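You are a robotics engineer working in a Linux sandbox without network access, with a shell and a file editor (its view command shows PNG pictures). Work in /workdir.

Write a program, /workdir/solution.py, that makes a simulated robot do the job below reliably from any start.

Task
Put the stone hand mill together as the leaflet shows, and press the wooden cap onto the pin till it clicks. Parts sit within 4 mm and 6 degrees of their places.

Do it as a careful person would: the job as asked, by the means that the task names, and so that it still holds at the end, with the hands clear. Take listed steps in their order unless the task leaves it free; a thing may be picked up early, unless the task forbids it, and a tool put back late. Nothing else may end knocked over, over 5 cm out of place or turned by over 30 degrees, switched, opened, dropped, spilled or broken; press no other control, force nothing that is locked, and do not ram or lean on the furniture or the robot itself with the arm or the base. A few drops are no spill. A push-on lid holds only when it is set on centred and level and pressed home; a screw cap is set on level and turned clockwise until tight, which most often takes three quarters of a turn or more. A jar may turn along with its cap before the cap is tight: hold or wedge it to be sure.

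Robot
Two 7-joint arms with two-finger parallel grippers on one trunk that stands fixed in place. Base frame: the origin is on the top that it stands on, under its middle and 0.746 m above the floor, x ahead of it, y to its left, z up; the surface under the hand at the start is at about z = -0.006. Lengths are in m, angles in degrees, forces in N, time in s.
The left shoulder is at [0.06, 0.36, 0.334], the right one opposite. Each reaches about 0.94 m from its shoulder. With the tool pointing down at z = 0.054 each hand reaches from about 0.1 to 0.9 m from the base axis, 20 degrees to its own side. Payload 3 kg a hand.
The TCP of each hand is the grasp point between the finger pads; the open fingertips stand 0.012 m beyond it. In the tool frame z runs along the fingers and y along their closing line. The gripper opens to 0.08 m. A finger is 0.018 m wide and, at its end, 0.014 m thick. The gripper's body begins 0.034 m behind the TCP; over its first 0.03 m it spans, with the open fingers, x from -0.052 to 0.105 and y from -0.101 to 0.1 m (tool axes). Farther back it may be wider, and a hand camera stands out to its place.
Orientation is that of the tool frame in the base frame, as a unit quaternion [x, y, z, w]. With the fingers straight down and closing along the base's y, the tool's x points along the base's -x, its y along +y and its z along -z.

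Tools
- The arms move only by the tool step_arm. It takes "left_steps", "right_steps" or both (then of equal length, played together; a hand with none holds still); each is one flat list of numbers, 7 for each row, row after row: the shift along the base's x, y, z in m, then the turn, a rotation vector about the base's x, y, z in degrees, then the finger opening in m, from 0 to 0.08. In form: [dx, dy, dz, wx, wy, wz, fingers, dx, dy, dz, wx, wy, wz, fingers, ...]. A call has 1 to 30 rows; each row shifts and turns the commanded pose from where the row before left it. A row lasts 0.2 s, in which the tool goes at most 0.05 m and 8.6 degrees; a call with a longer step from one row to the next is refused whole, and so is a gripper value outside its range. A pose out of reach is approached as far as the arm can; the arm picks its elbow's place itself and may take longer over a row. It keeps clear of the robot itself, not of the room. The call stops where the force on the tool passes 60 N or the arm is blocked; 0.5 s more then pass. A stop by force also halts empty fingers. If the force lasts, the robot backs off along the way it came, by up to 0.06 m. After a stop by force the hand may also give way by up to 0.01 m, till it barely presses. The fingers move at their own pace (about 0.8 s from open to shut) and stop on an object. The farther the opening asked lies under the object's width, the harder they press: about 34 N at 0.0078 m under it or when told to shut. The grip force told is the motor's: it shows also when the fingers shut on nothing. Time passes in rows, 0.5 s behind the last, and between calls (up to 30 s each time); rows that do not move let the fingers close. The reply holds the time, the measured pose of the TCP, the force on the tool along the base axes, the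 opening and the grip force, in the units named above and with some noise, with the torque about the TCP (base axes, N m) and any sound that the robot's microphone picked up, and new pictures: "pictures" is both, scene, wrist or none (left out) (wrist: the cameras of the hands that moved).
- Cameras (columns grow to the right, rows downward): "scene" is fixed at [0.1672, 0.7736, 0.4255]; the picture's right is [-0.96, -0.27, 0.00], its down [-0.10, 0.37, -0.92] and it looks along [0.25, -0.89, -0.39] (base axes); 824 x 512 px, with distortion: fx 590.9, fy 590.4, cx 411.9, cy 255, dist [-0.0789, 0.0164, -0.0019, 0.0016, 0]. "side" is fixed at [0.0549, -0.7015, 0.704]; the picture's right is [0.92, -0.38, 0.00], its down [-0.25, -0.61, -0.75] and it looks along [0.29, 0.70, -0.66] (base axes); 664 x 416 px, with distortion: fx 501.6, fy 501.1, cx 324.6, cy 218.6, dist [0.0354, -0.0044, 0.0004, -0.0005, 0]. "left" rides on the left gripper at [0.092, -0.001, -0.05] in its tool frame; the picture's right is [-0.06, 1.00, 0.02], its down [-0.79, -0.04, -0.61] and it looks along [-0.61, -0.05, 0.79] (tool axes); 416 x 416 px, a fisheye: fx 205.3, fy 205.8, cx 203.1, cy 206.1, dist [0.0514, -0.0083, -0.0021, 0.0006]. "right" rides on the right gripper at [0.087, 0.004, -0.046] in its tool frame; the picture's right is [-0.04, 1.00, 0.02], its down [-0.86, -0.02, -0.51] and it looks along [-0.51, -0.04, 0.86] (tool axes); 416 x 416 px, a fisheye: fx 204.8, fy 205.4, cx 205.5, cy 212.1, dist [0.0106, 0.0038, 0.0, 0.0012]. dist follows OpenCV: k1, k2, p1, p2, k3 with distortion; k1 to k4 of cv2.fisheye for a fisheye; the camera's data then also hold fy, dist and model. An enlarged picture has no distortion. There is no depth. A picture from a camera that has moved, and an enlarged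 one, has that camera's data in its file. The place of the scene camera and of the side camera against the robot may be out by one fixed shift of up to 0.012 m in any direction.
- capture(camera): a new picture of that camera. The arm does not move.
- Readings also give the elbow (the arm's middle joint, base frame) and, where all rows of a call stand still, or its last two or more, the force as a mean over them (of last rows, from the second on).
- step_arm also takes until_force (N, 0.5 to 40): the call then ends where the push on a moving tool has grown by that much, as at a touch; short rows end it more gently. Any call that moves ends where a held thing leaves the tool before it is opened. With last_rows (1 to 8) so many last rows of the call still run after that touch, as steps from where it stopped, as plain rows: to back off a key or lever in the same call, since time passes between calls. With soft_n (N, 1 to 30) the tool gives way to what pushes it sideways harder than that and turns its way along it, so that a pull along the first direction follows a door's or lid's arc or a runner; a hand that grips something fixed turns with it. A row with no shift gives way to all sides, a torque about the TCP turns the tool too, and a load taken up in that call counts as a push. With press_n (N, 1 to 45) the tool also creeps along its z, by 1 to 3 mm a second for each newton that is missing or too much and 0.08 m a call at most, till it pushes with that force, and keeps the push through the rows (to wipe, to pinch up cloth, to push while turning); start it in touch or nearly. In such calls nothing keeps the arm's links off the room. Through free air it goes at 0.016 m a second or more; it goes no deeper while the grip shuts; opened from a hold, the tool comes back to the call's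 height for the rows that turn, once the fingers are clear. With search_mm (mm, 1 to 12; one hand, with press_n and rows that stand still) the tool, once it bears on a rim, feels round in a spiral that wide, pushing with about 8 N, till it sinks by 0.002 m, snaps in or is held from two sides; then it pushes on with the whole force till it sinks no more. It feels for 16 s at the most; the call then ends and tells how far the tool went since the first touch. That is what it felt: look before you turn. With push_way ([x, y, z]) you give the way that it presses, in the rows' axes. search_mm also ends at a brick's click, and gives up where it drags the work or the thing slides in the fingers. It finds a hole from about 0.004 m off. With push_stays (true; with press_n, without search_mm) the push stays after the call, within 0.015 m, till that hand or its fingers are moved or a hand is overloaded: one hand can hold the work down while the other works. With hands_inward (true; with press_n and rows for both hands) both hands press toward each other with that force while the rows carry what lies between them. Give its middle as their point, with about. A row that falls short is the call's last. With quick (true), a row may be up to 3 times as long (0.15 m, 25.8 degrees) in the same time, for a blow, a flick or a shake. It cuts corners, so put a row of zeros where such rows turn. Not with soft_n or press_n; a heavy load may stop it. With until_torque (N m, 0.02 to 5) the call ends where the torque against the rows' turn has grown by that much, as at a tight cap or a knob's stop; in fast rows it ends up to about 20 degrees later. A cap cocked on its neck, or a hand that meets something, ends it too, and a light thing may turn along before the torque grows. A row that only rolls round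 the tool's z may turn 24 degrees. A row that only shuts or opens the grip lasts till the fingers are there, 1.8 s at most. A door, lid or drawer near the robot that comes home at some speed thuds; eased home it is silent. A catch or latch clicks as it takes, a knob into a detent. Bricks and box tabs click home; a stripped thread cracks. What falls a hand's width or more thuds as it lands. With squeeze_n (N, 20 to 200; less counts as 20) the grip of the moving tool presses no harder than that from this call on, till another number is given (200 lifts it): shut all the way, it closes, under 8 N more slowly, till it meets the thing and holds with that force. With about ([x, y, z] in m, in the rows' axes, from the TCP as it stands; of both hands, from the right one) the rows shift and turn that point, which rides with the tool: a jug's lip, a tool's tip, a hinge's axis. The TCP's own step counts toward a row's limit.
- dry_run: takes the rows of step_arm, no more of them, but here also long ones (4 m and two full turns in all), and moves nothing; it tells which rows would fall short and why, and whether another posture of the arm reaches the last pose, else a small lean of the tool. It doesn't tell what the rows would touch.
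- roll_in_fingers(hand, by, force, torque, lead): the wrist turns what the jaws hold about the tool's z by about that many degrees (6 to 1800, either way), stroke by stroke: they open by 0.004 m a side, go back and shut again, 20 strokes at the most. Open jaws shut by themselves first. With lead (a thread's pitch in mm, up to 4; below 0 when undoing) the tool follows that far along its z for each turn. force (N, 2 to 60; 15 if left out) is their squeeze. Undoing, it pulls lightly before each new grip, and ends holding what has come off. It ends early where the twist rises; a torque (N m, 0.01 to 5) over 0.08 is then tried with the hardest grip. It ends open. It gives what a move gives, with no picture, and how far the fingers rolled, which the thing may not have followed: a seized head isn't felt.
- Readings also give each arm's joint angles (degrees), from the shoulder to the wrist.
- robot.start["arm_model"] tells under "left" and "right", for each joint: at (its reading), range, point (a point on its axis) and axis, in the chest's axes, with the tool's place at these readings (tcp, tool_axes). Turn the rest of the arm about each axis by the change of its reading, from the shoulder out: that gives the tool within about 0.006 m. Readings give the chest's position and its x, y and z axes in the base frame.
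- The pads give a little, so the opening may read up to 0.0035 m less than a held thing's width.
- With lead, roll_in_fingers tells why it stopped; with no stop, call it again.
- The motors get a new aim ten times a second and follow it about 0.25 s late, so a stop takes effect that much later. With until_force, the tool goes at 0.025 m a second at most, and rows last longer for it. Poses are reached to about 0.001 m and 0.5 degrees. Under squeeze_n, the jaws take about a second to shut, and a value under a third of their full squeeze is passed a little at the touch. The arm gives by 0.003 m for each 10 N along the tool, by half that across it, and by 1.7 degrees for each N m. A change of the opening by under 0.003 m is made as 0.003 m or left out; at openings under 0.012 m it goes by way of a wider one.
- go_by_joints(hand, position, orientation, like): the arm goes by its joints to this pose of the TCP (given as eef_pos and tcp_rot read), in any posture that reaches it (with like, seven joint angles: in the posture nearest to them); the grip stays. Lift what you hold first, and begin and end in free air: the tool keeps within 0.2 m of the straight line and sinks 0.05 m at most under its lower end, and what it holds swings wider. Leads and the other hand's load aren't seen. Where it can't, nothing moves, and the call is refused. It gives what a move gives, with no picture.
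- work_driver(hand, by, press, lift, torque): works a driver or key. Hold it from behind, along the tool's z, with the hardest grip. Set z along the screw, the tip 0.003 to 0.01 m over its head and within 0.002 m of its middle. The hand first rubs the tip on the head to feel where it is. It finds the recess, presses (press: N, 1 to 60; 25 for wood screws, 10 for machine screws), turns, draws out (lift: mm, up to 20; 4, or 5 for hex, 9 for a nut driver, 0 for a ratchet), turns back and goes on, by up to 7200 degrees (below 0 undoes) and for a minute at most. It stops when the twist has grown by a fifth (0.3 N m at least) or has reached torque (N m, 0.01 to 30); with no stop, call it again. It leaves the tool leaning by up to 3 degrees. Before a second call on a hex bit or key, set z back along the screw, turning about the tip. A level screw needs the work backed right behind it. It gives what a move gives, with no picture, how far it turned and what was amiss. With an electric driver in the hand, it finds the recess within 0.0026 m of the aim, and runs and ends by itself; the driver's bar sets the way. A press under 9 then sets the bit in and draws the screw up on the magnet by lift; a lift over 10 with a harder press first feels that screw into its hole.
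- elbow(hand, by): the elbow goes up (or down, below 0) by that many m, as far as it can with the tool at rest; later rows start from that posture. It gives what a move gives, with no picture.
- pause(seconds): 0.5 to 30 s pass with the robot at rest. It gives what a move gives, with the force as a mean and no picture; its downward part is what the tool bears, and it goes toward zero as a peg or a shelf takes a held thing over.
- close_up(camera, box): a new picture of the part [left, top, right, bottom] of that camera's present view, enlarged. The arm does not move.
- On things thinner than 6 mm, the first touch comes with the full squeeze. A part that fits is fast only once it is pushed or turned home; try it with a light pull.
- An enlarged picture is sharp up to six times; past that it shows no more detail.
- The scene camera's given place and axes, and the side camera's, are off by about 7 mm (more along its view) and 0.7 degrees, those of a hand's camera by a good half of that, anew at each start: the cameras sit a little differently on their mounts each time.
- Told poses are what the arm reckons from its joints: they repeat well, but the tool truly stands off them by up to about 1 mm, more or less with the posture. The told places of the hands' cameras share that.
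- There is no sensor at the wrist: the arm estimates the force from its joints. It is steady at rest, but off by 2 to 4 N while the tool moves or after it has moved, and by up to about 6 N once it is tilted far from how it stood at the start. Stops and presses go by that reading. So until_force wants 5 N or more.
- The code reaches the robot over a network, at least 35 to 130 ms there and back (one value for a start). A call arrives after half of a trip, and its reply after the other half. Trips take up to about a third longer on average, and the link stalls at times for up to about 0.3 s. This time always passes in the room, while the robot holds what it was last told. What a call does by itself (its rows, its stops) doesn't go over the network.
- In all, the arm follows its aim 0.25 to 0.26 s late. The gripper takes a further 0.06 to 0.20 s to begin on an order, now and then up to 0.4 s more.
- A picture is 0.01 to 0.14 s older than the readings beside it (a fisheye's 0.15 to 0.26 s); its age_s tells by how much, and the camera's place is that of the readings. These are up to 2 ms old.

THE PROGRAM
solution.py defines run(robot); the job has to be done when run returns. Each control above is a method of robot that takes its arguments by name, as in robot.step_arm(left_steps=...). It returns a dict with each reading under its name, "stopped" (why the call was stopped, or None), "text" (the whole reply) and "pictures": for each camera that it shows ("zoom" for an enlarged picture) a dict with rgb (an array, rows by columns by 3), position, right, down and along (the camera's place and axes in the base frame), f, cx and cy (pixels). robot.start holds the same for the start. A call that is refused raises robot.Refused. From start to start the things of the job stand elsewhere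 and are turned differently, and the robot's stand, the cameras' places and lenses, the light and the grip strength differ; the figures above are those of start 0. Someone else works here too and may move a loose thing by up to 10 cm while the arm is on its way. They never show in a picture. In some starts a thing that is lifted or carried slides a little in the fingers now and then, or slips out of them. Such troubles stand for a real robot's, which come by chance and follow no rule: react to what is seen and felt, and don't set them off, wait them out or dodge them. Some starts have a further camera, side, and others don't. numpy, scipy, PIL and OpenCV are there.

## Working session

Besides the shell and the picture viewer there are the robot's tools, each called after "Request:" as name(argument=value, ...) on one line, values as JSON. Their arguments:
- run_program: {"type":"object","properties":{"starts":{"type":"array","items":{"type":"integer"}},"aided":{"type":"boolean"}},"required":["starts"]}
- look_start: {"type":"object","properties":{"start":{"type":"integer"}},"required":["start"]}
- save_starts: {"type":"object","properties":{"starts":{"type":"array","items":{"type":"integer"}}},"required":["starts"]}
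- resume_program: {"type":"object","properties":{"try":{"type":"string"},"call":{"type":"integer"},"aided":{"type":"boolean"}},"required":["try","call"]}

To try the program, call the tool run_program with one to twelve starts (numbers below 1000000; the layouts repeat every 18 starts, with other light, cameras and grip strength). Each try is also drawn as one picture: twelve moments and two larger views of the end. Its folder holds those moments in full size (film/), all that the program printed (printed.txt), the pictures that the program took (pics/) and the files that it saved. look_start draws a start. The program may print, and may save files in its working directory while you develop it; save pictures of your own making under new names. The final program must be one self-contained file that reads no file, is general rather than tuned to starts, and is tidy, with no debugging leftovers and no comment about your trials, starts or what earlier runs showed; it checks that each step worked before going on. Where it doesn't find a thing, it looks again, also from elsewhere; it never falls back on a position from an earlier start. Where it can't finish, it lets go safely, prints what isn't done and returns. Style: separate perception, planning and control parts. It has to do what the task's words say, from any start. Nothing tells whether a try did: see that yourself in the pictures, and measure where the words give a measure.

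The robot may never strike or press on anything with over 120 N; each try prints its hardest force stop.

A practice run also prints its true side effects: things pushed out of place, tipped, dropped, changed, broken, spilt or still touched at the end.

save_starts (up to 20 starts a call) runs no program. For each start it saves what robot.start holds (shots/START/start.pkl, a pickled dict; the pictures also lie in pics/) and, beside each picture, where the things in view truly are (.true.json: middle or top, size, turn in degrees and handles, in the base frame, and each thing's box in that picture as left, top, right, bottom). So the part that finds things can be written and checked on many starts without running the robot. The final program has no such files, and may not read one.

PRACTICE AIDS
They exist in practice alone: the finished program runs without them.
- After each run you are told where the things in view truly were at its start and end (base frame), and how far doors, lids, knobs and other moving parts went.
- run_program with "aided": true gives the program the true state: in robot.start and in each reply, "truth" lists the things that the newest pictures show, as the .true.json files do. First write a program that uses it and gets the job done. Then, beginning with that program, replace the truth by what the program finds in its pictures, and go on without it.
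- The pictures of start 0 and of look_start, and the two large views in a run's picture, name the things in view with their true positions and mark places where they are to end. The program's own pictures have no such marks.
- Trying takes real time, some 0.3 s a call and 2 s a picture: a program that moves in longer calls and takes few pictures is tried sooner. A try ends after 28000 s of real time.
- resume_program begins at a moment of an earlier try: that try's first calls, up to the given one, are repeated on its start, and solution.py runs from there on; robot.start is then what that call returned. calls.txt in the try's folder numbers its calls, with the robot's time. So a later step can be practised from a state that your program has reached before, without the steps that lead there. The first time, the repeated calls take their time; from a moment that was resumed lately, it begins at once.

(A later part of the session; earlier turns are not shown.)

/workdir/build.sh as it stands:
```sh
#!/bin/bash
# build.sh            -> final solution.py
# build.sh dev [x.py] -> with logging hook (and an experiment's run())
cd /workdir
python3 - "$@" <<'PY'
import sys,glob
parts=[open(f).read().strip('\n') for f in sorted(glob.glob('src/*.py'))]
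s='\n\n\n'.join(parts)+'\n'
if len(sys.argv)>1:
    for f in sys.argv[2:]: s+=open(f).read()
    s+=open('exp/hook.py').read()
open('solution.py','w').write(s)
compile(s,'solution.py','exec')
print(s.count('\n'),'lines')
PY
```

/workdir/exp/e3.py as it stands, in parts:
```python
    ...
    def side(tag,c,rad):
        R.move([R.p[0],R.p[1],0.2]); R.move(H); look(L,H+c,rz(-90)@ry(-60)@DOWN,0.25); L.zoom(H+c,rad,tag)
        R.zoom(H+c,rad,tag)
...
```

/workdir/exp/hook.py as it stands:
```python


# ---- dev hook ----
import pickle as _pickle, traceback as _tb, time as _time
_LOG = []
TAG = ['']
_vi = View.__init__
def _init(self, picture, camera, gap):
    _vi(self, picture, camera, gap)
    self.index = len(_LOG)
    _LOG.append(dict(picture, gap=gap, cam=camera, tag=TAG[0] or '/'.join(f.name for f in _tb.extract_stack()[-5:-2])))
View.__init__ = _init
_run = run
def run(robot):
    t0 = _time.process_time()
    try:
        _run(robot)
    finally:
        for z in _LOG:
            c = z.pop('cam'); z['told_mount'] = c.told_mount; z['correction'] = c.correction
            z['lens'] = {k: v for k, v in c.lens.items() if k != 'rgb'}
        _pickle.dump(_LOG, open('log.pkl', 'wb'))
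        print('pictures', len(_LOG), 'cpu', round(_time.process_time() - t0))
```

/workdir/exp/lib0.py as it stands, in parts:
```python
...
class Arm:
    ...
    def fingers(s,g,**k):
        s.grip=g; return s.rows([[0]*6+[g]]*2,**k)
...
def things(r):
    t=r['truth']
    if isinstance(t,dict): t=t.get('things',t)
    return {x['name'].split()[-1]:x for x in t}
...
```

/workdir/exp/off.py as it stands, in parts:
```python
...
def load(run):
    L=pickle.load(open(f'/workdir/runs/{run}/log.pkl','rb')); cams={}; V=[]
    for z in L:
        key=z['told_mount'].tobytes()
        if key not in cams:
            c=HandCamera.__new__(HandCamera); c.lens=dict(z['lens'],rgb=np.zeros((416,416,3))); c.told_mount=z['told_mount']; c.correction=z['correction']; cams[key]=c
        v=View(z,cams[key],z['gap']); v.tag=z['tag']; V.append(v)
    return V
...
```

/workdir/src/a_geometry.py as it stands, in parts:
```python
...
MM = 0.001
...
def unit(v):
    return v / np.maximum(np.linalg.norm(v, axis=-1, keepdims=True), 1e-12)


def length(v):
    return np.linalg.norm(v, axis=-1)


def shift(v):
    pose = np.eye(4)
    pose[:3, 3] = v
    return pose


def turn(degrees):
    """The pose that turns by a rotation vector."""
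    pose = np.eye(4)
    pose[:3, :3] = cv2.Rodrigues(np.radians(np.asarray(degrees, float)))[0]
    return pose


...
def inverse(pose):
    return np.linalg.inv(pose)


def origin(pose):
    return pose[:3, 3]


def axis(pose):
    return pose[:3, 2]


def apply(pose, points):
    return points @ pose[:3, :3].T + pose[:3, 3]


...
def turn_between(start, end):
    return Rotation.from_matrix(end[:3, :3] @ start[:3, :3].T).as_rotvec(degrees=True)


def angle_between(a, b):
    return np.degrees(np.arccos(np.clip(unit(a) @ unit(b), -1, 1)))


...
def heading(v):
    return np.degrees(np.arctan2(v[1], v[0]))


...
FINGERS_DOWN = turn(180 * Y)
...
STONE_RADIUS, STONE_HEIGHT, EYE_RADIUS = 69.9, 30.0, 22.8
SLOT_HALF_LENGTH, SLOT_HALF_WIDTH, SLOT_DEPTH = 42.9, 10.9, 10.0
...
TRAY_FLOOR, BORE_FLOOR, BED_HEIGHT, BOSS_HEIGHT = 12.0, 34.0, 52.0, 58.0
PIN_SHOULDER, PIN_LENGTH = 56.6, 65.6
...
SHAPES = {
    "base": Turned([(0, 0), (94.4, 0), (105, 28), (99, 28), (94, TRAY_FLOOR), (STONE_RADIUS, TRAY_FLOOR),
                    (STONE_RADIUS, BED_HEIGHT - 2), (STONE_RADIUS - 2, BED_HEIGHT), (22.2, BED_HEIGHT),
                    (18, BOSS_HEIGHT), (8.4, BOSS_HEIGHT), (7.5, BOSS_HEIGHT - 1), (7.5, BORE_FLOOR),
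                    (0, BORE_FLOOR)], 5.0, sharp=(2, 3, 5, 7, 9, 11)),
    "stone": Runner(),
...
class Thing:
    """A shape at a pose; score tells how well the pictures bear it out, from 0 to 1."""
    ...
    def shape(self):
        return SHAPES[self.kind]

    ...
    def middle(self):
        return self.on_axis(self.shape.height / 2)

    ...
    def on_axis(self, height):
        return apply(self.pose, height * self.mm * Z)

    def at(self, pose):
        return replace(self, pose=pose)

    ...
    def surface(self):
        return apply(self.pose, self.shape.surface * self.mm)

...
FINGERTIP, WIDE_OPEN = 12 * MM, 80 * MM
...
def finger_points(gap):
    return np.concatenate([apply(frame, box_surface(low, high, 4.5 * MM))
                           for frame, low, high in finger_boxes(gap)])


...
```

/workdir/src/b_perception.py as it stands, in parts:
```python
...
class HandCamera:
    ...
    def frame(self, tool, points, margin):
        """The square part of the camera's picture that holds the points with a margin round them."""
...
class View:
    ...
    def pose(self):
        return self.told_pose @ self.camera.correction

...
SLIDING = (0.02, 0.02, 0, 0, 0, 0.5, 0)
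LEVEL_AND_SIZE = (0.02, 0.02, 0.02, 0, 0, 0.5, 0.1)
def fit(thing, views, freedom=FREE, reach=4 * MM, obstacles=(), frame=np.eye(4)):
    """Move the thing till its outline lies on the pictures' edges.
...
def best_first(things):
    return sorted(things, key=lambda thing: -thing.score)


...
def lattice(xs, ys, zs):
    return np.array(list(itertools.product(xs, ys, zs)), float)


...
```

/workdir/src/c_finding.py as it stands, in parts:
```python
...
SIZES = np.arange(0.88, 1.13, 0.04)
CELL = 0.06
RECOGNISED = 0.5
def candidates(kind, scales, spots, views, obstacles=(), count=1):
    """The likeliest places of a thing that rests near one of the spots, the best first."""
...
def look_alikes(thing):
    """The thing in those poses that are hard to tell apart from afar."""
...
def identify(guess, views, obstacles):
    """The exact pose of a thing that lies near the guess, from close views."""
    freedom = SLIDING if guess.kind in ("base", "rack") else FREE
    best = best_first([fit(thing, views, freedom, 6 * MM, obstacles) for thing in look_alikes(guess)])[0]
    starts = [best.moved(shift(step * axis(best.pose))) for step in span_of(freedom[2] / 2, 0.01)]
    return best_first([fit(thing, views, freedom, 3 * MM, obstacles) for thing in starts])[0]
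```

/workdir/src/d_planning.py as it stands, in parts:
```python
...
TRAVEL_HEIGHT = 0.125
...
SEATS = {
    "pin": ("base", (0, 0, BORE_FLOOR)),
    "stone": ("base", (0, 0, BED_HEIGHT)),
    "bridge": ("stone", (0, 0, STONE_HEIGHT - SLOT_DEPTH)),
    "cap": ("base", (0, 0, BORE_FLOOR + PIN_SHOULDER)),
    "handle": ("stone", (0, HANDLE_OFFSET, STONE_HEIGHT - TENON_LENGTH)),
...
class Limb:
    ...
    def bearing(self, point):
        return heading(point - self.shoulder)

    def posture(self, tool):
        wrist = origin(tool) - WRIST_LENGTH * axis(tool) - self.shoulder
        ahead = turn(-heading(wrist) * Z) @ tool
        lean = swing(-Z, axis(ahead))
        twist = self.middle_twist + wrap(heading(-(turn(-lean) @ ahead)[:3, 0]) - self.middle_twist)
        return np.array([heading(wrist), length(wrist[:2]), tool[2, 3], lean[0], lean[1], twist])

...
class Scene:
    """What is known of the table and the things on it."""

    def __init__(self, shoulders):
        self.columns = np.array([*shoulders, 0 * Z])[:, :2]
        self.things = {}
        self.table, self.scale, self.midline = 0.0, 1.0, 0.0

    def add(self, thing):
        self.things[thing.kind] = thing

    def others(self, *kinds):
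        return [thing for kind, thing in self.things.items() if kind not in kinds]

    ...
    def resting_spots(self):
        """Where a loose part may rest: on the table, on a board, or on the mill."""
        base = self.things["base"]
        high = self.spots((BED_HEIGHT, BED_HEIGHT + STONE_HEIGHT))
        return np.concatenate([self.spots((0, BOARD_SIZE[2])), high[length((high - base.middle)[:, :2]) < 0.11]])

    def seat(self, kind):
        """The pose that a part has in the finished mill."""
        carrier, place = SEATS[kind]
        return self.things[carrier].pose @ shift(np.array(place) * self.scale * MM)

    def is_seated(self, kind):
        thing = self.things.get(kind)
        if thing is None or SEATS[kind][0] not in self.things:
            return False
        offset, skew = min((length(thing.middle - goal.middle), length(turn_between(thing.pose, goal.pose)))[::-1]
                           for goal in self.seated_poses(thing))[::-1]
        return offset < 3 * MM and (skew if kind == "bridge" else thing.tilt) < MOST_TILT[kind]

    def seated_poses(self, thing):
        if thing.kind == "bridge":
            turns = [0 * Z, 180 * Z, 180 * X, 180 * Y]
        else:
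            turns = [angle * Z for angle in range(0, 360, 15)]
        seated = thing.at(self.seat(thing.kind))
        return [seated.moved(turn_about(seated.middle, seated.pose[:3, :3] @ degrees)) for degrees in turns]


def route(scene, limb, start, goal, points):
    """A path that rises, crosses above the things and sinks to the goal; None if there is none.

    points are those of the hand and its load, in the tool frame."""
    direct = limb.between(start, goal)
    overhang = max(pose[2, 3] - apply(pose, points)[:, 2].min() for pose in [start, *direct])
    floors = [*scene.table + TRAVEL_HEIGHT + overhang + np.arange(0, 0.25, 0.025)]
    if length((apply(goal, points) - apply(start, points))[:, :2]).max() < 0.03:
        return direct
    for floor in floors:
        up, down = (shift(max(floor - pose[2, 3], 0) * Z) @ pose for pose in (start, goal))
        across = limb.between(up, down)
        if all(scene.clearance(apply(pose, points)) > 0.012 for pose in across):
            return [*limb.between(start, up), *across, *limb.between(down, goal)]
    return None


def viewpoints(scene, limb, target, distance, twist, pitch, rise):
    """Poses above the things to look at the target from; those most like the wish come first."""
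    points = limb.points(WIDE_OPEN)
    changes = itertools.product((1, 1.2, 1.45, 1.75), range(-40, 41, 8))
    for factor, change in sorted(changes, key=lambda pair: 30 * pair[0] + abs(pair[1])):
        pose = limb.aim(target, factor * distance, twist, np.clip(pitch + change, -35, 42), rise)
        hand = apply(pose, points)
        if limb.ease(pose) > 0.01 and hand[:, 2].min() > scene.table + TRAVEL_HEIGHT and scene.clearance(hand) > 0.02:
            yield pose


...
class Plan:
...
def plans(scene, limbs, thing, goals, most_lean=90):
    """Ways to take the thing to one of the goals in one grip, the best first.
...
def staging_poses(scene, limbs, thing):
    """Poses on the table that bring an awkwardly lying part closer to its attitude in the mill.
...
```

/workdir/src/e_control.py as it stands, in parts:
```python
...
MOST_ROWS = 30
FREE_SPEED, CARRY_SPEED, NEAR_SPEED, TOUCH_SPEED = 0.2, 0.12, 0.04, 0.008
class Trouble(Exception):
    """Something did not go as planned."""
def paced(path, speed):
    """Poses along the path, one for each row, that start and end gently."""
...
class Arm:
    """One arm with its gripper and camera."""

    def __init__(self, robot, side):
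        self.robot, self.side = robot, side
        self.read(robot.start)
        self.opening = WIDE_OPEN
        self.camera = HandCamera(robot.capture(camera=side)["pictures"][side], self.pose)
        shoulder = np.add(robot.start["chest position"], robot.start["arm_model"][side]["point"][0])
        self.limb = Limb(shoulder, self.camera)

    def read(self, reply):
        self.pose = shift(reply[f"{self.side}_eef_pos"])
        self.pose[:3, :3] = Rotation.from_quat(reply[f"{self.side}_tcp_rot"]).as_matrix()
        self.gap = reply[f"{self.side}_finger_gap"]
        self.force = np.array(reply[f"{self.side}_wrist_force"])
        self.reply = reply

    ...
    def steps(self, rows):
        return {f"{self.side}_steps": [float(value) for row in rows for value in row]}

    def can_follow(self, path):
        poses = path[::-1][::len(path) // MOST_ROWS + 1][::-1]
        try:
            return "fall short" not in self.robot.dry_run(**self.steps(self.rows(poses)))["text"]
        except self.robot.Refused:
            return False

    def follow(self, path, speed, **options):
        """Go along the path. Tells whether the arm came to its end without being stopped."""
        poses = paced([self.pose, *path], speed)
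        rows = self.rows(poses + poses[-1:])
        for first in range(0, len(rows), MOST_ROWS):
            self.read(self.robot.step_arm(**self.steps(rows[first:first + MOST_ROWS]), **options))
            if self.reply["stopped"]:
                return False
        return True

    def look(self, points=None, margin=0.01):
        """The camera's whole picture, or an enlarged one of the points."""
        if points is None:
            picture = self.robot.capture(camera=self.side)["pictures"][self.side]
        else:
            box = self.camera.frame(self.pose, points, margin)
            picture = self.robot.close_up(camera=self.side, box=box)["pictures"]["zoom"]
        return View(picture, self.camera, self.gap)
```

```bash
cd /workdir && python3 - <<'EOF'
s=open('src/d_planning.py').read()
s=s.replace('''    def __init__(self, shoulders):
        self.columns = np.array([*shoulders, 0 * Z])[:, :2]
        self.things = {}
        self.table, self.scale, self.midline = 0.0, 1.0, 0.0
''','''    def __init__(self, shoulders, midline):
        self.columns = np.array([*shoulders, 0 * Z])[:, :2]
        self.things = {}
        self.table, self.scale, self.midline = 0.0, 1.0, midline

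    @property
    def free_height(self):
        """The height above which only things that are already known can be met."""
        return self.table + (TRAVEL_HEIGHT if "leaflet" in self.things else SHAPES["leaflet"].height * MM + 0.03)
''')
s=s.replace("floors = [*scene.table + TRAVEL_HEIGHT + overhang + np.arange(0, 0.25, 0.025)]\n    ","")
s=s.replace("for floor in floors:","for floor in scene.free_height + overhang + np.arange(0, 0.25, 0.025):")
s=s.replace("hand[:, 2].min() > scene.table + TRAVEL_HEIGHT","hand[:, 2].min() > scene.free_height")
open('src/d_planning.py','w').write(s)
s=open('src/e_control.py').read()
s=s.replace('''        self.opening = WIDE_OPEN
''','''        self.opening = WIDE_OPEN
        self.load, self.load_gap = None, 0.0
''')
s=s.replace('''    """One arm with its gripper and camera."""''','''    """One arm with its gripper and camera. Its load is the part it holds, in the tool frame."""''')
a=s.index('    def follow('); b=s.index('    def look(')
s=s[:a]+'''    def play(self, rows, **options):
        self.read(self.robot.step_arm(**self.steps(rows), **options))
        if self.load and self.gap < self.load_gap / 2:
            kind, self.load = self.load.kind, None
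            raise Trouble(f"the {kind} slipped out of the fingers")

    def follow(self, path, speed, **options):
        """Go along the path. Tells whether the arm came to its end without being stopped."""
        poses = paced([self.pose, *path], speed)
        rows = self.rows(poses + poses[-1:])
        for first in range(0, len(rows), MOST_ROWS):
            self.play(rows[first:first + MOST_ROWS], **options)
            if self.reply["stopped"]:
                return False
        return True

    def is_at(self, pose, tolerance):
        return (length(origin(pose) - origin(self.pose)) < tolerance
                and length(turn_between(self.pose, pose)) < tolerance / MM)

    def settle(self, pose):
        """Make a short move through free air, and correct what it falls short by."""
        for _ in range(3):
            if not self.is_at(pose, 0.25 * MM) and not self.follow([pose], NEAR_SPEED):
                raise Trouble(f"the {self.side} arm was stopped")

    def creep(self, path, force=8):
        """Go slowly along the path, till something is touched. Tells whether the way was free."""
        return self.follow(path, TOUCH_SPEED, until_force=force)

    def rise(self, height):
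        self.follow([shift(height * Z) @ self.pose], NEAR_SPEED)

    def stay(self, count, **options):
        self.play(self.rows([self.pose] * count), **options)

    def set_fingers(self, opening):
        self.opening = min(opening, WIDE_OPEN)
        self.stay(2)

    def points(self):
        """Points on the hand and its load, in the tool frame."""
        hand = self.limb.points(max(self.gap, self.opening))
        return np.concatenate([hand, self.load.surface()]) if self.load else hand

'''+s[b:]+'''

class Crew:
    """The two arms: one works while the other waits high above the table."""

    def __init__(self, robot):
        self.arms = {side: Arm(robot, side) for side in ("right", "left")}
        self.limbs = {side: arm.limb for side, arm in self.arms.items()}
        self.scene = Scene([limb.shoulder for limb in self.limbs.values()],
                           np.mean([arm.pose[1, 3] for arm in self.arms.values()]))
        self.working = None

    def raise_hands(self):
        for arm in self.arms.values():
            height = max(self.scene.free_height + 0.1 - arm.pose[2, 3], 0)
            arm.follow([shift(height * Z) @ arm.pose], FREE_SPEED)

    def move(self, arm, goal):
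        """Take the arm to a pose in free air. Tells whether there was a way."""
        path = route(self.scene, arm.limb, arm.pose, goal, arm.points())
        if path is None or not arm.can_follow(path):
            return False
        if not arm.follow(path, CARRY_SPEED if arm.load else FREE_SPEED):
            raise Trouble(f"the {arm.side} arm was stopped on its way")
        return arm.is_at(goal, 5 * MM)

    def park(self, arm):
        spot = arm.limb.shoulder + [0.38, 0, 0.25]
        spot[1] = np.clip(spot[1], self.scene.midline - 0.42, self.scene.midline + 0.42)
        self.move(arm, shift(spot) @ FINGERS_DOWN)

    def call(self, arm):
        if self.working is not arm:
            self.park(next(other for other in self.arms.values() if other is not arm))
            self.working = arm

    def travel(self, arm, goal):
        self.call(arm)
        return self.move(arm, goal)

    def nearest_first(self, point):
        """The arms in the order in which they suit a place, with a liking for the one at work."""
        return sorted(self.arms.values(),
                      key=lambda arm: max(length((point - arm.limb.shoulder)[:2]), 0.58) - 0.02 * (arm is self.working))


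class Scout:
    """Carries the cameras about and keeps the scene up to date."""

    def __init__(self, crew):
        self.crew, self.scene = crew, crew.scene
        self.surveys = itertools.count()

    def aim(self, arm, target, distance, twist, pitch, rise=0.25):
        arm.opening = WIDE_OPEN
        poses = viewpoints(self.scene, arm.limb, target, distance, twist, pitch, rise)
        return any(self.crew.travel(arm, pose) for pose in itertools.islice(poses, 4))

    def calibrate(self, arm, base):
        """Calibrate the arm's camera on the base. Returns the views and the middle of the base's face."""
        face, mirror = base.on_axis(BED_HEIGHT), np.sign(arm.limb.shoulder[1])
        wishes = [(0.25, 0, 0), (0.16, 70, 0), (0.17, 0, 28), (0.19, 0, -20), (0.16, -60, 0), (0.17, -120, 10)]
        views = [arm.look(face[None], 0.085) for distance, twist, pitch in wishes
                 if self.aim(arm, face, distance, mirror * twist, pitch)]
        height = calibrate(arm.camera, views, face, 0.047) if len(views) >= 4 else None
        if height is None:
            raise Trouble(f"the {arm.side} camera's views of the base do not agree")
        return views, np.array([*face[:2], height])

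    def find_base(self, arm):
        """Find the base and the leaflet from above, and take the mill's size and the table's height."""
        scene, views = self.scene, []
        for offsets in ((0.12, -0.12), (-0.3, 0, 0.3)):
            views += [arm.look() for offset in offsets
                      if self.aim(arm, np.array([0.3, scene.midline + offset, scene.table]), 0.42, 0, 15)]
            found = overview(views, scene.spots())
            if found:
                break
        else:
            raise Trouble("the base and the leaflet are not to be seen")
        scene.add(*found)
        scene.midline = scene.things["base"].middle[1]
        close, face = self.calibrate(arm, scene.things["base"])
        scene.table = face[2] - BED_HEIGHT * MM
        scene.add(*overview(views, scene.spots()))
        base = measure_base(np.array([*scene.things["base"].middle[:2], face[2]]), close)
        if base.score < RECOGNISED:
            raise Trouble("the base could not be measured")
        scene.add(base)
        scene.table, scene.scale = base.pose[2, 3], base.scale

    def survey(self, arm):
        """Pictures of the arm's half of the table; each survey is taken from somewhat other places."""
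        base, mirror = origin(self.scene.things["base"].pose), np.sign(arm.limb.shoulder[1])
        nudge = 0.025 * np.sin(next(self.surveys) // 2 * np.array([2.1, 4.2, 0]))
        offsets = [(-0.05, 0.05), (0.06, 0.05), (0.06, 0.2), (-0.05, 0.2), (-0.05, 0.35), (0.06, 0.35)]
        return [arm.look() for x, y in offsets
                if self.aim(arm, np.array([base[0] + x, self.scene.midline + mirror * y, base[2]]) + nudge,
                            0.28, 0, 20)]

    def close_views(self, points, margin):
        """Enlarged pictures of the points from three sides."""
        target = (points.min(0) + points.max(0)) / 2
        for arm in self.crew.nearest_first(target):
            way = 1 if arm.limb.posture(arm.pose)[5] > 0 else -1
            views = [arm.look(points, margin) for twist in (75, 0, -75)
                     if self.aim(arm, target, 0.17, way * twist, 0, 0.08)]
            if len(views) >= 2:
                return views
        return []

    def inspect(self, guess):
        """Look closely where a thing is thought to be. Tells whether it is there."""
        views = self.close_views(guess.surface(), 0.014)
        thing = identify(guess, views, self.scene.others(guess.kind))
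        if thing.score > RECOGNISED:
            self.scene.add(thing)
        return thing.score > RECOGNISED

    def search(self, kind, views):
        scene = self.scene
        spots = scene.spots() if kind == "base" else scene.resting_spots()
        return any(self.inspect(guess) for guess in candidates(kind, [scene.scale], spots, views, scene.others(kind), 3))

    def take_stock(self):
        """Calibrate both cameras and find everything on the table."""
        scene = self.scene
        first, second = sorted(self.crew.arms.values(), key=lambda arm: abs(arm.limb.shoulder[1] - scene.midline))
        self.find_base(first)
        for arm in (first, second):
            if arm is second:
                self.calibrate(arm, scene.things["base"])
            views = self.survey(arm)
            half = scene.spots()[(scene.spots()[:, 1] - scene.midline) * arm.limb.shoulder[1] > 0]
            board = find_board(views, half, scene.scale, scene.others("board", "rack"))
            scene.add(*board)
            for kind in ("stone",) if arm.side == "left" else ("handle", "bridge", "cap", "pin"):
                self.search(kind, views)

    def locate(self, kind):
        """Find a thing afresh: where it was last seen, or else anywhere on the table."""
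        last = self.scene.things.get(kind)
        if last and self.inspect(last):
            return
        if kind != "base":
            self.scene.things.pop(kind, None)
        near = last.middle if last else origin(self.crew.working.pose)
        for arm in sorted(self.crew.arms.values(), key=lambda arm: (self.scene.midline - near[1]) * arm.limb.shoulder[1]):
            if self.search(kind, self.survey(arm)):
                return
        raise Trouble(f"the {kind} is not to be found")

    def review(self):
        """Measure the base and the parts on it afresh; parts that are no longer there are forgotten."""
        scene = self.scene
        base = scene.things["base"]
        mounted = [thing for thing in scene.others("base", "leaflet", "board", "rack")
                   if length((thing.middle - base.middle)[:2]) < STONE_RADIUS * base.mm]
        bed = Thing("stone", scene.seat("stone"), scene.scale)
        views = self.close_views(np.concatenate([thing.surface() for thing in [bed, *mounted]]), 0.02)
        seen = identify(base, views, scene.others("base"))
        if seen.score < RECOGNISED:
            self.locate("base")
            moved = shift(scene.things["base"].middle - base.middle)
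            scene.add(*(thing.moved(moved) for thing in mounted))
            raise Trouble("the base has moved")
        scene.add(seen)
        for thing in sorted(mounted, key=lambda thing: -thing.middle[2]):
            if thing.kind == "pin" and scene.is_capped():
                continue
            seen = identify(thing, views, scene.others(thing.kind))
            if seen.score > RECOGNISED:
                scene.add(seen)
            else:
                del scene.things[thing.kind]
'''
open('src/e_control.py','w').write(s)

s=open('src/d_planning.py').read()
s=s.replace('''    def add(self, thing):
        self.things[thing.kind] = thing
''','''    def add(self, *things):
        self.things.update((thing.kind, thing) for thing in things)
''')
s=s.replace('''    def seated_poses(self, thing):''','''    def is_capped(self):
        """Whether the cap sits on the pin's tip, pressed home or not."""
        cap = self.things.get("cap")
        if cap is None:
            return False
        offset = origin(cap.pose) - origin(self.seat("cap"))
        return length(offset[:2]) < 4 * MM and abs(offset[2]) < 12 * MM and cap.tilt < 15

    def seated_poses(self, thing):''')
open('src/d_planning.py','w').write(s)
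EOF
cat >> src/c_finding.py <<'EOF'


def overview(views, spots):
    """The base and the leaflet, roughly; nothing unless both are seen."""
    found = candidates("base", SIZES, spots, views) + candidates("leaflet", [1.0], spots, views)
    return found if len(found) == 2 and found[0].score > 0.46 and found[1].score > 0.38 else []


def measure_base(face, views):
    """The base, with its size, from close views and a first guess at the middle of its face."""
    guesses = [Thing("base", shift(face - BED_HEIGHT * scale * MM * Z), scale) for scale in SIZES]
    best = best_first([fit(guess, views[:3], LEVEL_AND_SIZE, 6 * MM) for guess in guesses])[0]
    return fit(best, views, LEVEL_AND_SIZE, 2 * MM)


def find_board(views, spots, scale, obstacles):
    """The board that lies near one of the spots, with sockets or without; nothing if none is seen."""
    found = candidates("board", [scale], spots, views, obstacles)
    if not found:
        return []
    racks = [fit(rack, views, SLIDING) for rack in look_alikes(replace(found[0], kind="rack"))]
    racks = best_first(racks)
    if racks[0].score > racks[-1].score + 0.06 and racks[0].score > 0.3:
        return racks[:1]
    near = spots[length(spots - found[0].middle) < 1.5 * CELL]
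    return [board for board in candidates("board", SIZES, near, views, obstacles) if board.score > 0.45]
EOF
cat > src/f_task.py <<'EOF'
# For each part: how far it slides home from the first touch, and how short of home it may be let go (mm).
STROKES = {"pin": (24, 0.5), "stone": (47.6, 0), "bridge": (27.6, 3.5), "cap": (9, 0), "handle": (24.3, 0.5)}


class Fitter:
    """Picks the parts up and puts them in their places."""

    def __init__(self, crew):
        self.crew, self.scene = crew, crew.scene

    def go(self, arm, goal):
        if not self.crew.travel(arm, goal):
            raise Trouble(f"the {arm.side} arm cannot get to its work")

    def workable(self, thing, options):
        """The first of the plans that its arm can carry out."""
        for plan in itertools.islice(options, 12):
            arm = self.crew.arms[plan.side]
            self.crew.call(arm)
            points = arm.limb.points(plan.grip.opening)
            there = route(self.scene, arm.limb, arm.pose, plan.grip.tool, points)
            onward = route(self.scene, arm.limb, plan.grip.tool,
                           plan.goal.pose @ inverse(thing.pose) @ plan.grip.tool, points)
            if there and onward and arm.can_follow(there + onward):
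                return plan
        return None

    def confirm(self, arm, thing, tolerance):
        """Check from where the hand is that the part still lies in its place."""
        view = arm.look(thing.surface(), 0.012)
        seen = fit(thing, [view], SLIDING, 5 * MM, self.scene.others(thing.kind))
        if seen.score < 0.4 or length(seen.middle - thing.middle) > tolerance:
            raise Trouble(f"the {thing.kind} is no longer where it was")
        return seen

    def pick(self, arm, thing, grip):
        hold = inverse(thing.pose) @ grip.tool
        tips = apply(grip.tool, finger_points(round(grip.opening, 3)))[:, 2].min()
        above = shift((thing.surface()[:, 2].max() + 0.012 - tips) * Z)
        arm.opening = grip.opening
        self.go(arm, above @ grip.tool)
        thing = self.confirm(arm, thing, 6 * MM)
        arm.settle(above @ thing.pose @ hold)
        if not arm.creep([thing.pose @ hold]) and not arm.is_at(thing.pose @ hold, 1.5 * MM):
            raise Trouble(f"the fingers met something beside the {thing.kind}")
        thing = self.confirm(arm, thing, 3 * MM)
        arm.set_fingers(0)
        if abs(arm.gap - grip.width) > 5 * MM + 0.1 * grip.width:
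            arm.set_fingers(grip.opening)
            raise Trouble(f"the fingers did not close on the {thing.kind}")
        arm.load, arm.load_gap = thing.moved(inverse(arm.pose)), arm.gap
        del self.scene.things[thing.kind]
        arm.rise(0.03)
        self.check_load(arm)

    def check_load(self, arm):
        """See how the part sits in the fingers."""
        view = arm.look(apply(arm.pose, arm.load.surface()), 0.008)
        held = find_held(arm.load.moved(view.tool), view, self.scene.others())
        if held.score < 0.35:
            raise Trouble(f"the {held.kind} cannot be made out in the fingers")
        arm.load = held.moved(inverse(view.tool))

    def release(self, arm):
        """Open the fingers a little and draw them up clear of the part."""
        thing, arm.load = arm.load.moved(arm.pose), None
        self.scene.add(thing)
        if thing.kind == "stone":
            arm.opening = arm.gap + 3.5 * MM
            outward = unit((origin(arm.pose) - thing.middle) * (X + Y))
            arm.play(arm.rows([shift(outward * MM) @ arm.pose] * 4))
        else:
            arm.set_fingers(arm.gap + 10 * MM)
        tips = apply(arm.pose, finger_points(round(arm.gap, 3)))[:, 2].min()
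        arm.follow([shift(0.012 * Z) @ arm.pose], 2 * TOUCH_SPEED)
        arm.rise(max(thing.surface()[:, 2].max() - tips, 0.02))

    def set_down(self, arm, goal):
        """Put the held part down on the table."""
        self.go(arm, shift(0.02 * Z) @ goal.pose @ inverse(arm.load.pose))
        self.check_load(arm)
        tool = goal.pose @ inverse(arm.load.pose)
        arm.settle(shift(0.012 * Z) @ tool)
        arm.creep([tool], 20 if goal.kind == "stone" else 6)
        self.release(arm)

    def sight(self, arm, kind):
        """Measure, past the held part, the things that are to take it."""
        scene = self.scene
        held = arm.load.moved(arm.pose)
        for name in {"pin": ["base"], "stone": ["base"], "bridge": ["stone", "pin"], "cap": ["pin"],
                     "handle": ["stone"]}[kind]:
            thing = scene.things[name]
            if name == "pin":
                points = thing.on_axis(PIN_SHOULDER)[None]
            elif kind == "pin":
                points = thing.on_axis(BOSS_HEIGHT) + lattice((-0.02, 0.02), (-0.02, 0.02), [0])
            else:
                points = thing.surface()
            view = arm.look(points, 0.022 if name == "pin" else 0.004)
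            seen = fit(thing, [view], SLIDING, 4 * MM, [held, *scene.others(name)])
            if seen.score < 0.4:
                raise Trouble(f"the {name} is not where it was")
            scene.add(seen)

    def way_in(self, arm, goal):
        """The tool poses that lead the held part from just above its first touch to its place."""
        stroke, short = STROKES[goal.kind]
        tool = goal.pose @ inverse(arm.load.pose)
        up = goal.mm * Z
        if goal.kind == "stone":
            outward = unit((origin(tool) - goal.middle) * (X + Y)) * MM
            offsets = [4 * outward + (stroke + 3) * up, 4 * outward + 8 * up, 0.8 * outward]
        elif goal.kind in ("bridge", "cap"):
            to_tip = (self.scene.things["pin"].on_axis(PIN_LENGTH) - goal.middle) * (X + Y)
            offsets = [to_tip + (stroke + 3) * up, to_tip + (stroke - 7) * up]
            offsets += [(SLOT_DEPTH + 3) * up, short * up] if goal.kind == "bridge" else []
        else:
            offsets = [(stroke + 3) * up, short * up]
        return [shift(offset) @ tool for offset in offsets]

    def insert(self, arm, goal):
        kind = goal.kind
        variant = inverse(self.scene.seat(kind)) @ goal.pose
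        for attempt in range(3):
            entry = self.way_in(arm, goal)[0]
            aside = unit((goal.middle - origin(entry @ arm.camera.mount)) * (X + Y))
            self.go(arm, shift(0.012 * Z + (0.04 if kind == "stone" else 0.015) * aside) @ entry)
            self.sight(arm, kind)
            self.check_load(arm)
            goal = goal.at(self.scene.seat(kind) @ variant)
            entry, *way = self.way_in(arm, goal)
            arm.settle(entry)
            arm.creep(way, 25 if kind == "stone" else 8)
            short = arm.pose[2, 3] - way[-1][2, 3]
            if short < {"pin": 12, "stone": 3, "bridge": 3, "cap": 6, "handle": 2}[kind] * MM:
                self.release(arm)
                return
            arm.rise(entry[2, 3] - arm.pose[2, 3] + 5 * MM)
        raise Trouble(f"the {kind} does not go into its place")

    def advance(self, kind):
        """Put the part in its place, or else on the table in a handier attitude."""
        scene, limbs = self.scene, self.crew.limbs
        thing = scene.things[kind]
        lifted = shift(STROKES[kind][1] * thing.mm * Z)
        seats = [(goal.moved(lifted), 0) for goal in scene.seated_poses(thing)]
        plan = self.workable(thing, plans(scene, limbs, thing, seats, 47))
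        if plan:
            self.pick(self.crew.arms[plan.side], thing, plan.grip)
            self.insert(self.crew.arms[plan.side], plan.goal.moved(inverse(lifted)))
            return True
        for goals in staging_poses(scene, limbs, thing):
            plan = self.workable(thing, plans(scene, limbs, thing, goals))
            if plan:
                self.pick(self.crew.arms[plan.side], thing, plan.grip)
                self.set_down(self.crew.arms[plan.side], plan.goal)
                return False
        raise Trouble(f"there is no way to take hold of the {kind}")

    def press_cap(self):
        """Press the cap home with shut fingers. Tells whether it clicked."""
        cap = self.scene.things["cap"]
        top = cap.on_axis(cap.shape.height)
        arm = self.crew.nearest_first(top)[0]
        tool = shift(top + FINGERTIP * Z) @ turn(arm.limb.bearing(top) * Z) @ FINGERS_DOWN
        arm.opening = 0
        self.go(arm, shift(0.015 * Z) @ tool)
        arm.settle(shift(5 * MM * Z) @ tool)
        arm.creep([shift(-0.012 * Z) @ tool])
        arm.stay(10, press_n=45)
        arm.rise(0.03)


def run(robot):
    crew = Crew(robot)
    scene, scout, fitter = crew.scene, Scout(crew), Fitter(crew)
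    crew.raise_hands()
    scout.take_stock()
    for kind in SEATS:
        for attempt in range(4):
            try:
                if attempt or kind not in scene.things:
                    scout.locate(kind)
                if fitter.advance(kind):
                    scout.review()
                if kind == "cap" and scene.is_capped():
                    fitter.press_cap()
                    scout.review()
                if scene.is_seated(kind):
                    break
            except Trouble as trouble:
                print(trouble)
                if crew.working.load:
                    return
        else:
            print("not done:", kind)
            return
    crew.park(crew.working)
EOF
cat > exp/trace.py <<'EOF'


# ---- dev trace ----
import re as _re, time as _time
np.set_printoptions(suppress=True, linewidth=200, precision=1)
_T = open('trace.txt', 'w')
_CLK = [0, 0]
def _say(*a): print(f'[{_CLK[0]:.0f}s c{_CLK[1]} p{len(_LOG) - 1}]', *a, file=_T, flush=True)
def _d(t):
    if isinstance(t, Thing): return f"{t.kind}({t.middle * 1e3} y{heading(t.pose[:3, 0]):.0f} t{t.tilt:.1f} q{t.score:.2f})"
    if isinstance(t, Plan): return f"Plan({t.side} cost {t.cost:.1f} grip {t.grip.cost:.1f} lean {angle_between(axis(t.grip.tool), -Z):.0f} -> {_d(t.goal)})"
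    if isinstance(t, Arm): return t.side
    if isinstance(t, list) and t and isinstance(t[0], Thing): return ' '.join(_d(x) for x in t)
    if isinstance(t, (str, bool, np.bool_, float, type(None))): return str(t)
    return '.'
def _wrap(owner, name, before=False):
    f = owner[name] if isinstance(owner, dict) else getattr(owner, name)
    def g(*a, **k):
        if before: _say('>', name, *[x for x in map(_d, a) if x != '.'])
        t0 = _time.process_time(); r = f(*a, **k)
        if not before:
            _say(' ', name, _d(r), f'{_time.process_time() - t0:.1f}s')
            for x in a:
                for v in (x if isinstance(x, list) else [x]):
                    if isinstance(v, View) and isinstance(r, Thing): _LOG[v.index].setdefault('fits', []).append((r.kind, r.pose, r.scale, r.score))
        return r
    if isinstance(owner, dict): owner[name] = g
    else: setattr(owner, name, g)
for _n in ('identify', 'candidates', 'measure_base', 'find_board', 'find_held', 'track'):
    if _n in globals(): _wrap(globals(), _n)
for _c in (Scout, Fitter):
    for _n in list(vars(_c)):
        if _n in ('workable', 'choose'): _wrap(_c, _n)
        elif not _n.startswith('_') and _n not in ('aim', 'go', 'way_in', 'close_views', 'confirm', 'check_load', 'inspect'): _wrap(_c, _n, True)
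_play = Arm.play
def _p(self, rows, **o):
    start = origin(self.pose).copy()
    try: _play(self, rows, **o)
    finally:
        r = self.reply; _CLK[0] = r['clock']
        extra = ' '.join(l for l in r['text'].split('\n') if not l.startswith(('left', 'right', 'chest', 'clock', 'truth', 'stops so')))
        asked = np.array(rows)[:, :3].sum(0); err = origin(self.pose) - start - asked
        if o or extra or length(err) > 0.002 or self.load or length(asked) < 0.003:
            _say('   ', self.side[0], o or '', 'ask', asked * 1e3, 'err', err * 1e3, 'z', round(self.pose[2, 3] * 1e3, 1), 'F', self.force, 'gap', round(self.gap * 1e3, 1), extra[:230])
Arm.play = _p
_ci = Crew.__init__
class _Counting:
    def __init__(s, r): s._r = r
    def __getattr__(s, n):
        x = getattr(s._r, n)
        if n in ('start', 'Refused'): return x
        def g(**k):
            _CLK[1] += 1; r = x(**k)
            if n == 'dry_run' and 'fall short' in r['text']: _say('    dry:', r['text'][:200].replace('\n', ' '))
            return r
        return g
Crew.__init__ = lambda self, robot: _ci(self, _Counting(robot))
Trouble.__init__ = lambda self, m: (_say('!!', m), Exception.__init__(self, m))[1]
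EOF
cat >> src/c_finding.py <<'EOF'


def track(thing, view, obstacles):
    """A thing that may have slid a little since it was measured."""
    return best_first([fit(thing, [view], SLIDING, reach * MM, obstacles) for reach in (1.5, 3, 6)])[0]


def find_held(thing, view, obstacles):
    """A part between the fingers, where it may have slid along the pads or turned about their line."""
    give = 0.1 if thing.kind in ("stone", "bridge") else 0.01
    freedom = (4 * MM, 1 * MM, 4 * MM, give, 0.2, give, 0)
    best = best_first([fit(thing, [view], freedom, reach * MM, obstacles, view.tool) for reach in (2, 5)])[0]
    if best.score > 0.6:
        return best
    slips = [view.tool @ shift(np.array([x, 0, z]) * MM) @ turn(angle * Y) @ inverse(view.tool)
             for x, z, angle in lattice((-6, 0, 6), (0, 6), (-15, 0, 15))]
    return best_first([best, *(fit(thing.moved(slip), [view], freedom, 5 * MM, obstacles, view.tool)
                               for slip in slips)])[0]
EOF
python3 - <<'EOF'
s=open('/workdir/src/f_task.py').read()
s=s.replace("fit(thing, [view], SLIDING, 5 * MM, self.scene.others(thing.kind))","track(thing, view, self.scene.others(thing.kind))")
s=s.replace("fit(thing, [view], SLIDING, 4 * MM, [held, *scene.others(name)])","track(thing, view, [held, *scene.others(name)])")
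open('/workdir/src/f_task.py','w').write(s)
EOF
./build.sh dev exp/trace.py
```

```text
1709 lines
```

Request:
run_program(starts=[18])

```text
start 18: the program crashed; ended at 15 s after 12 calls; force stops 0; side effects: none; picture: runs/012_start18/film.png
truly, at the start (base frame, m): stone mill base middle [0.261, -0.005, 0.023], turned -85.0 degrees; steel pivot pin middle [0.331, -0.197, 0.036], turned 139.0 degrees; upper millstone middle [0.307, 0.229, 0.019], turned 143.0 degrees; wooden bridge middle [0.407, -0.369, 0.003], turned -65.0 degrees; wooden mill handle middle [0.267, -0.362, 0.039], turned 145.0 degrees; wooden pin cap middle [0.423, -0.252, 0.005], turned -35.0 degrees; hand mill leaflet middle [0.569, -0.028, 0.127], turned -86.0 degrees; beech socket board middle [0.289, -0.243, 0.006], turned -87.0 degrees
truly, at the end (base frame, m): stone mill base middle [0.261, -0.005, 0.023], turned -85.0 degrees; steel pivot pin middle [0.331, -0.197, 0.036], turned 139.0 degrees; upper millstone middle [0.307, 0.229, 0.019], turned 143.0 degrees; wooden bridge middle [0.407, -0.369, 0.003], turned -65.0 degrees; wooden mill handle middle [0.267, -0.362, 0.039], turned 145.0 degrees; wooden pin cap middle [0.423, -0.252, 0.005], turned -35.0 degrees; beech socket board middle [0.289, -0.243, 0.006], turned -87.0 degrees; hand mill leaflet middle [0.569, -0.028, 0.127], turned -86.0 degrees
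pictures 2 cpu 1
Traceback (most recent call last):
  File "solution.py", line 1703, in run
    _run(robot)
    ~~~~^^^^^^^
  File "solution.py", line 1608, in run
    scout.take_stock()
    ~~~~~~~~~~~~~~~~^^
  File "solution.py", line 1648, in g
    t0 = _time.process_time(); r = f(*a, **k)
                                   ~^^^^^^^^^
  File "solution.py", line 1381, in take_stock
    self.find_base(first)
    ~~~~~~~~~~~~~~^^^^^^^
  File "solution.py", line 1648, in g
    t0 = _time.process_time(); r = f(*a, **k)
                                   ~^^^^^^^^^
  File "solution.py", line 1328, in find_base
    found = overview(views, scene.spots())
  File "solution.py", line 754, in overview
    found = candidates("base", SIZES, spots, views) + candidates("leaflet", [1.0], spots, views)
                                                      ~~~~~~~~~~^^^^^^^^^^^^^^^^^^^^^^^^^^^^^^^^
  File "solution.py", line 1648, in g
    t0 = _time.process_time(); r = f(*a, **k)
                                   ~^^^^^^^^^
  File "solution.py", line 720, in candidates
    found = sweep(guesses, spots, lattice(steps, steps, [0]), views, obstacles)
  File "solution.py", line 611, in sweep
    [line[:, np.linspace(0, line.shape[1] - 1, detail).astype(int)] for line in outlines], 1)
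     ~~~~^^^^^^^^^^^^^^^^^^^^^^^^^^^^^^^^^^^^^^^^^^^^^^^^^^^^^^^^^^
IndexError: index 0 is out of bounds for axis 1 with size 0
```

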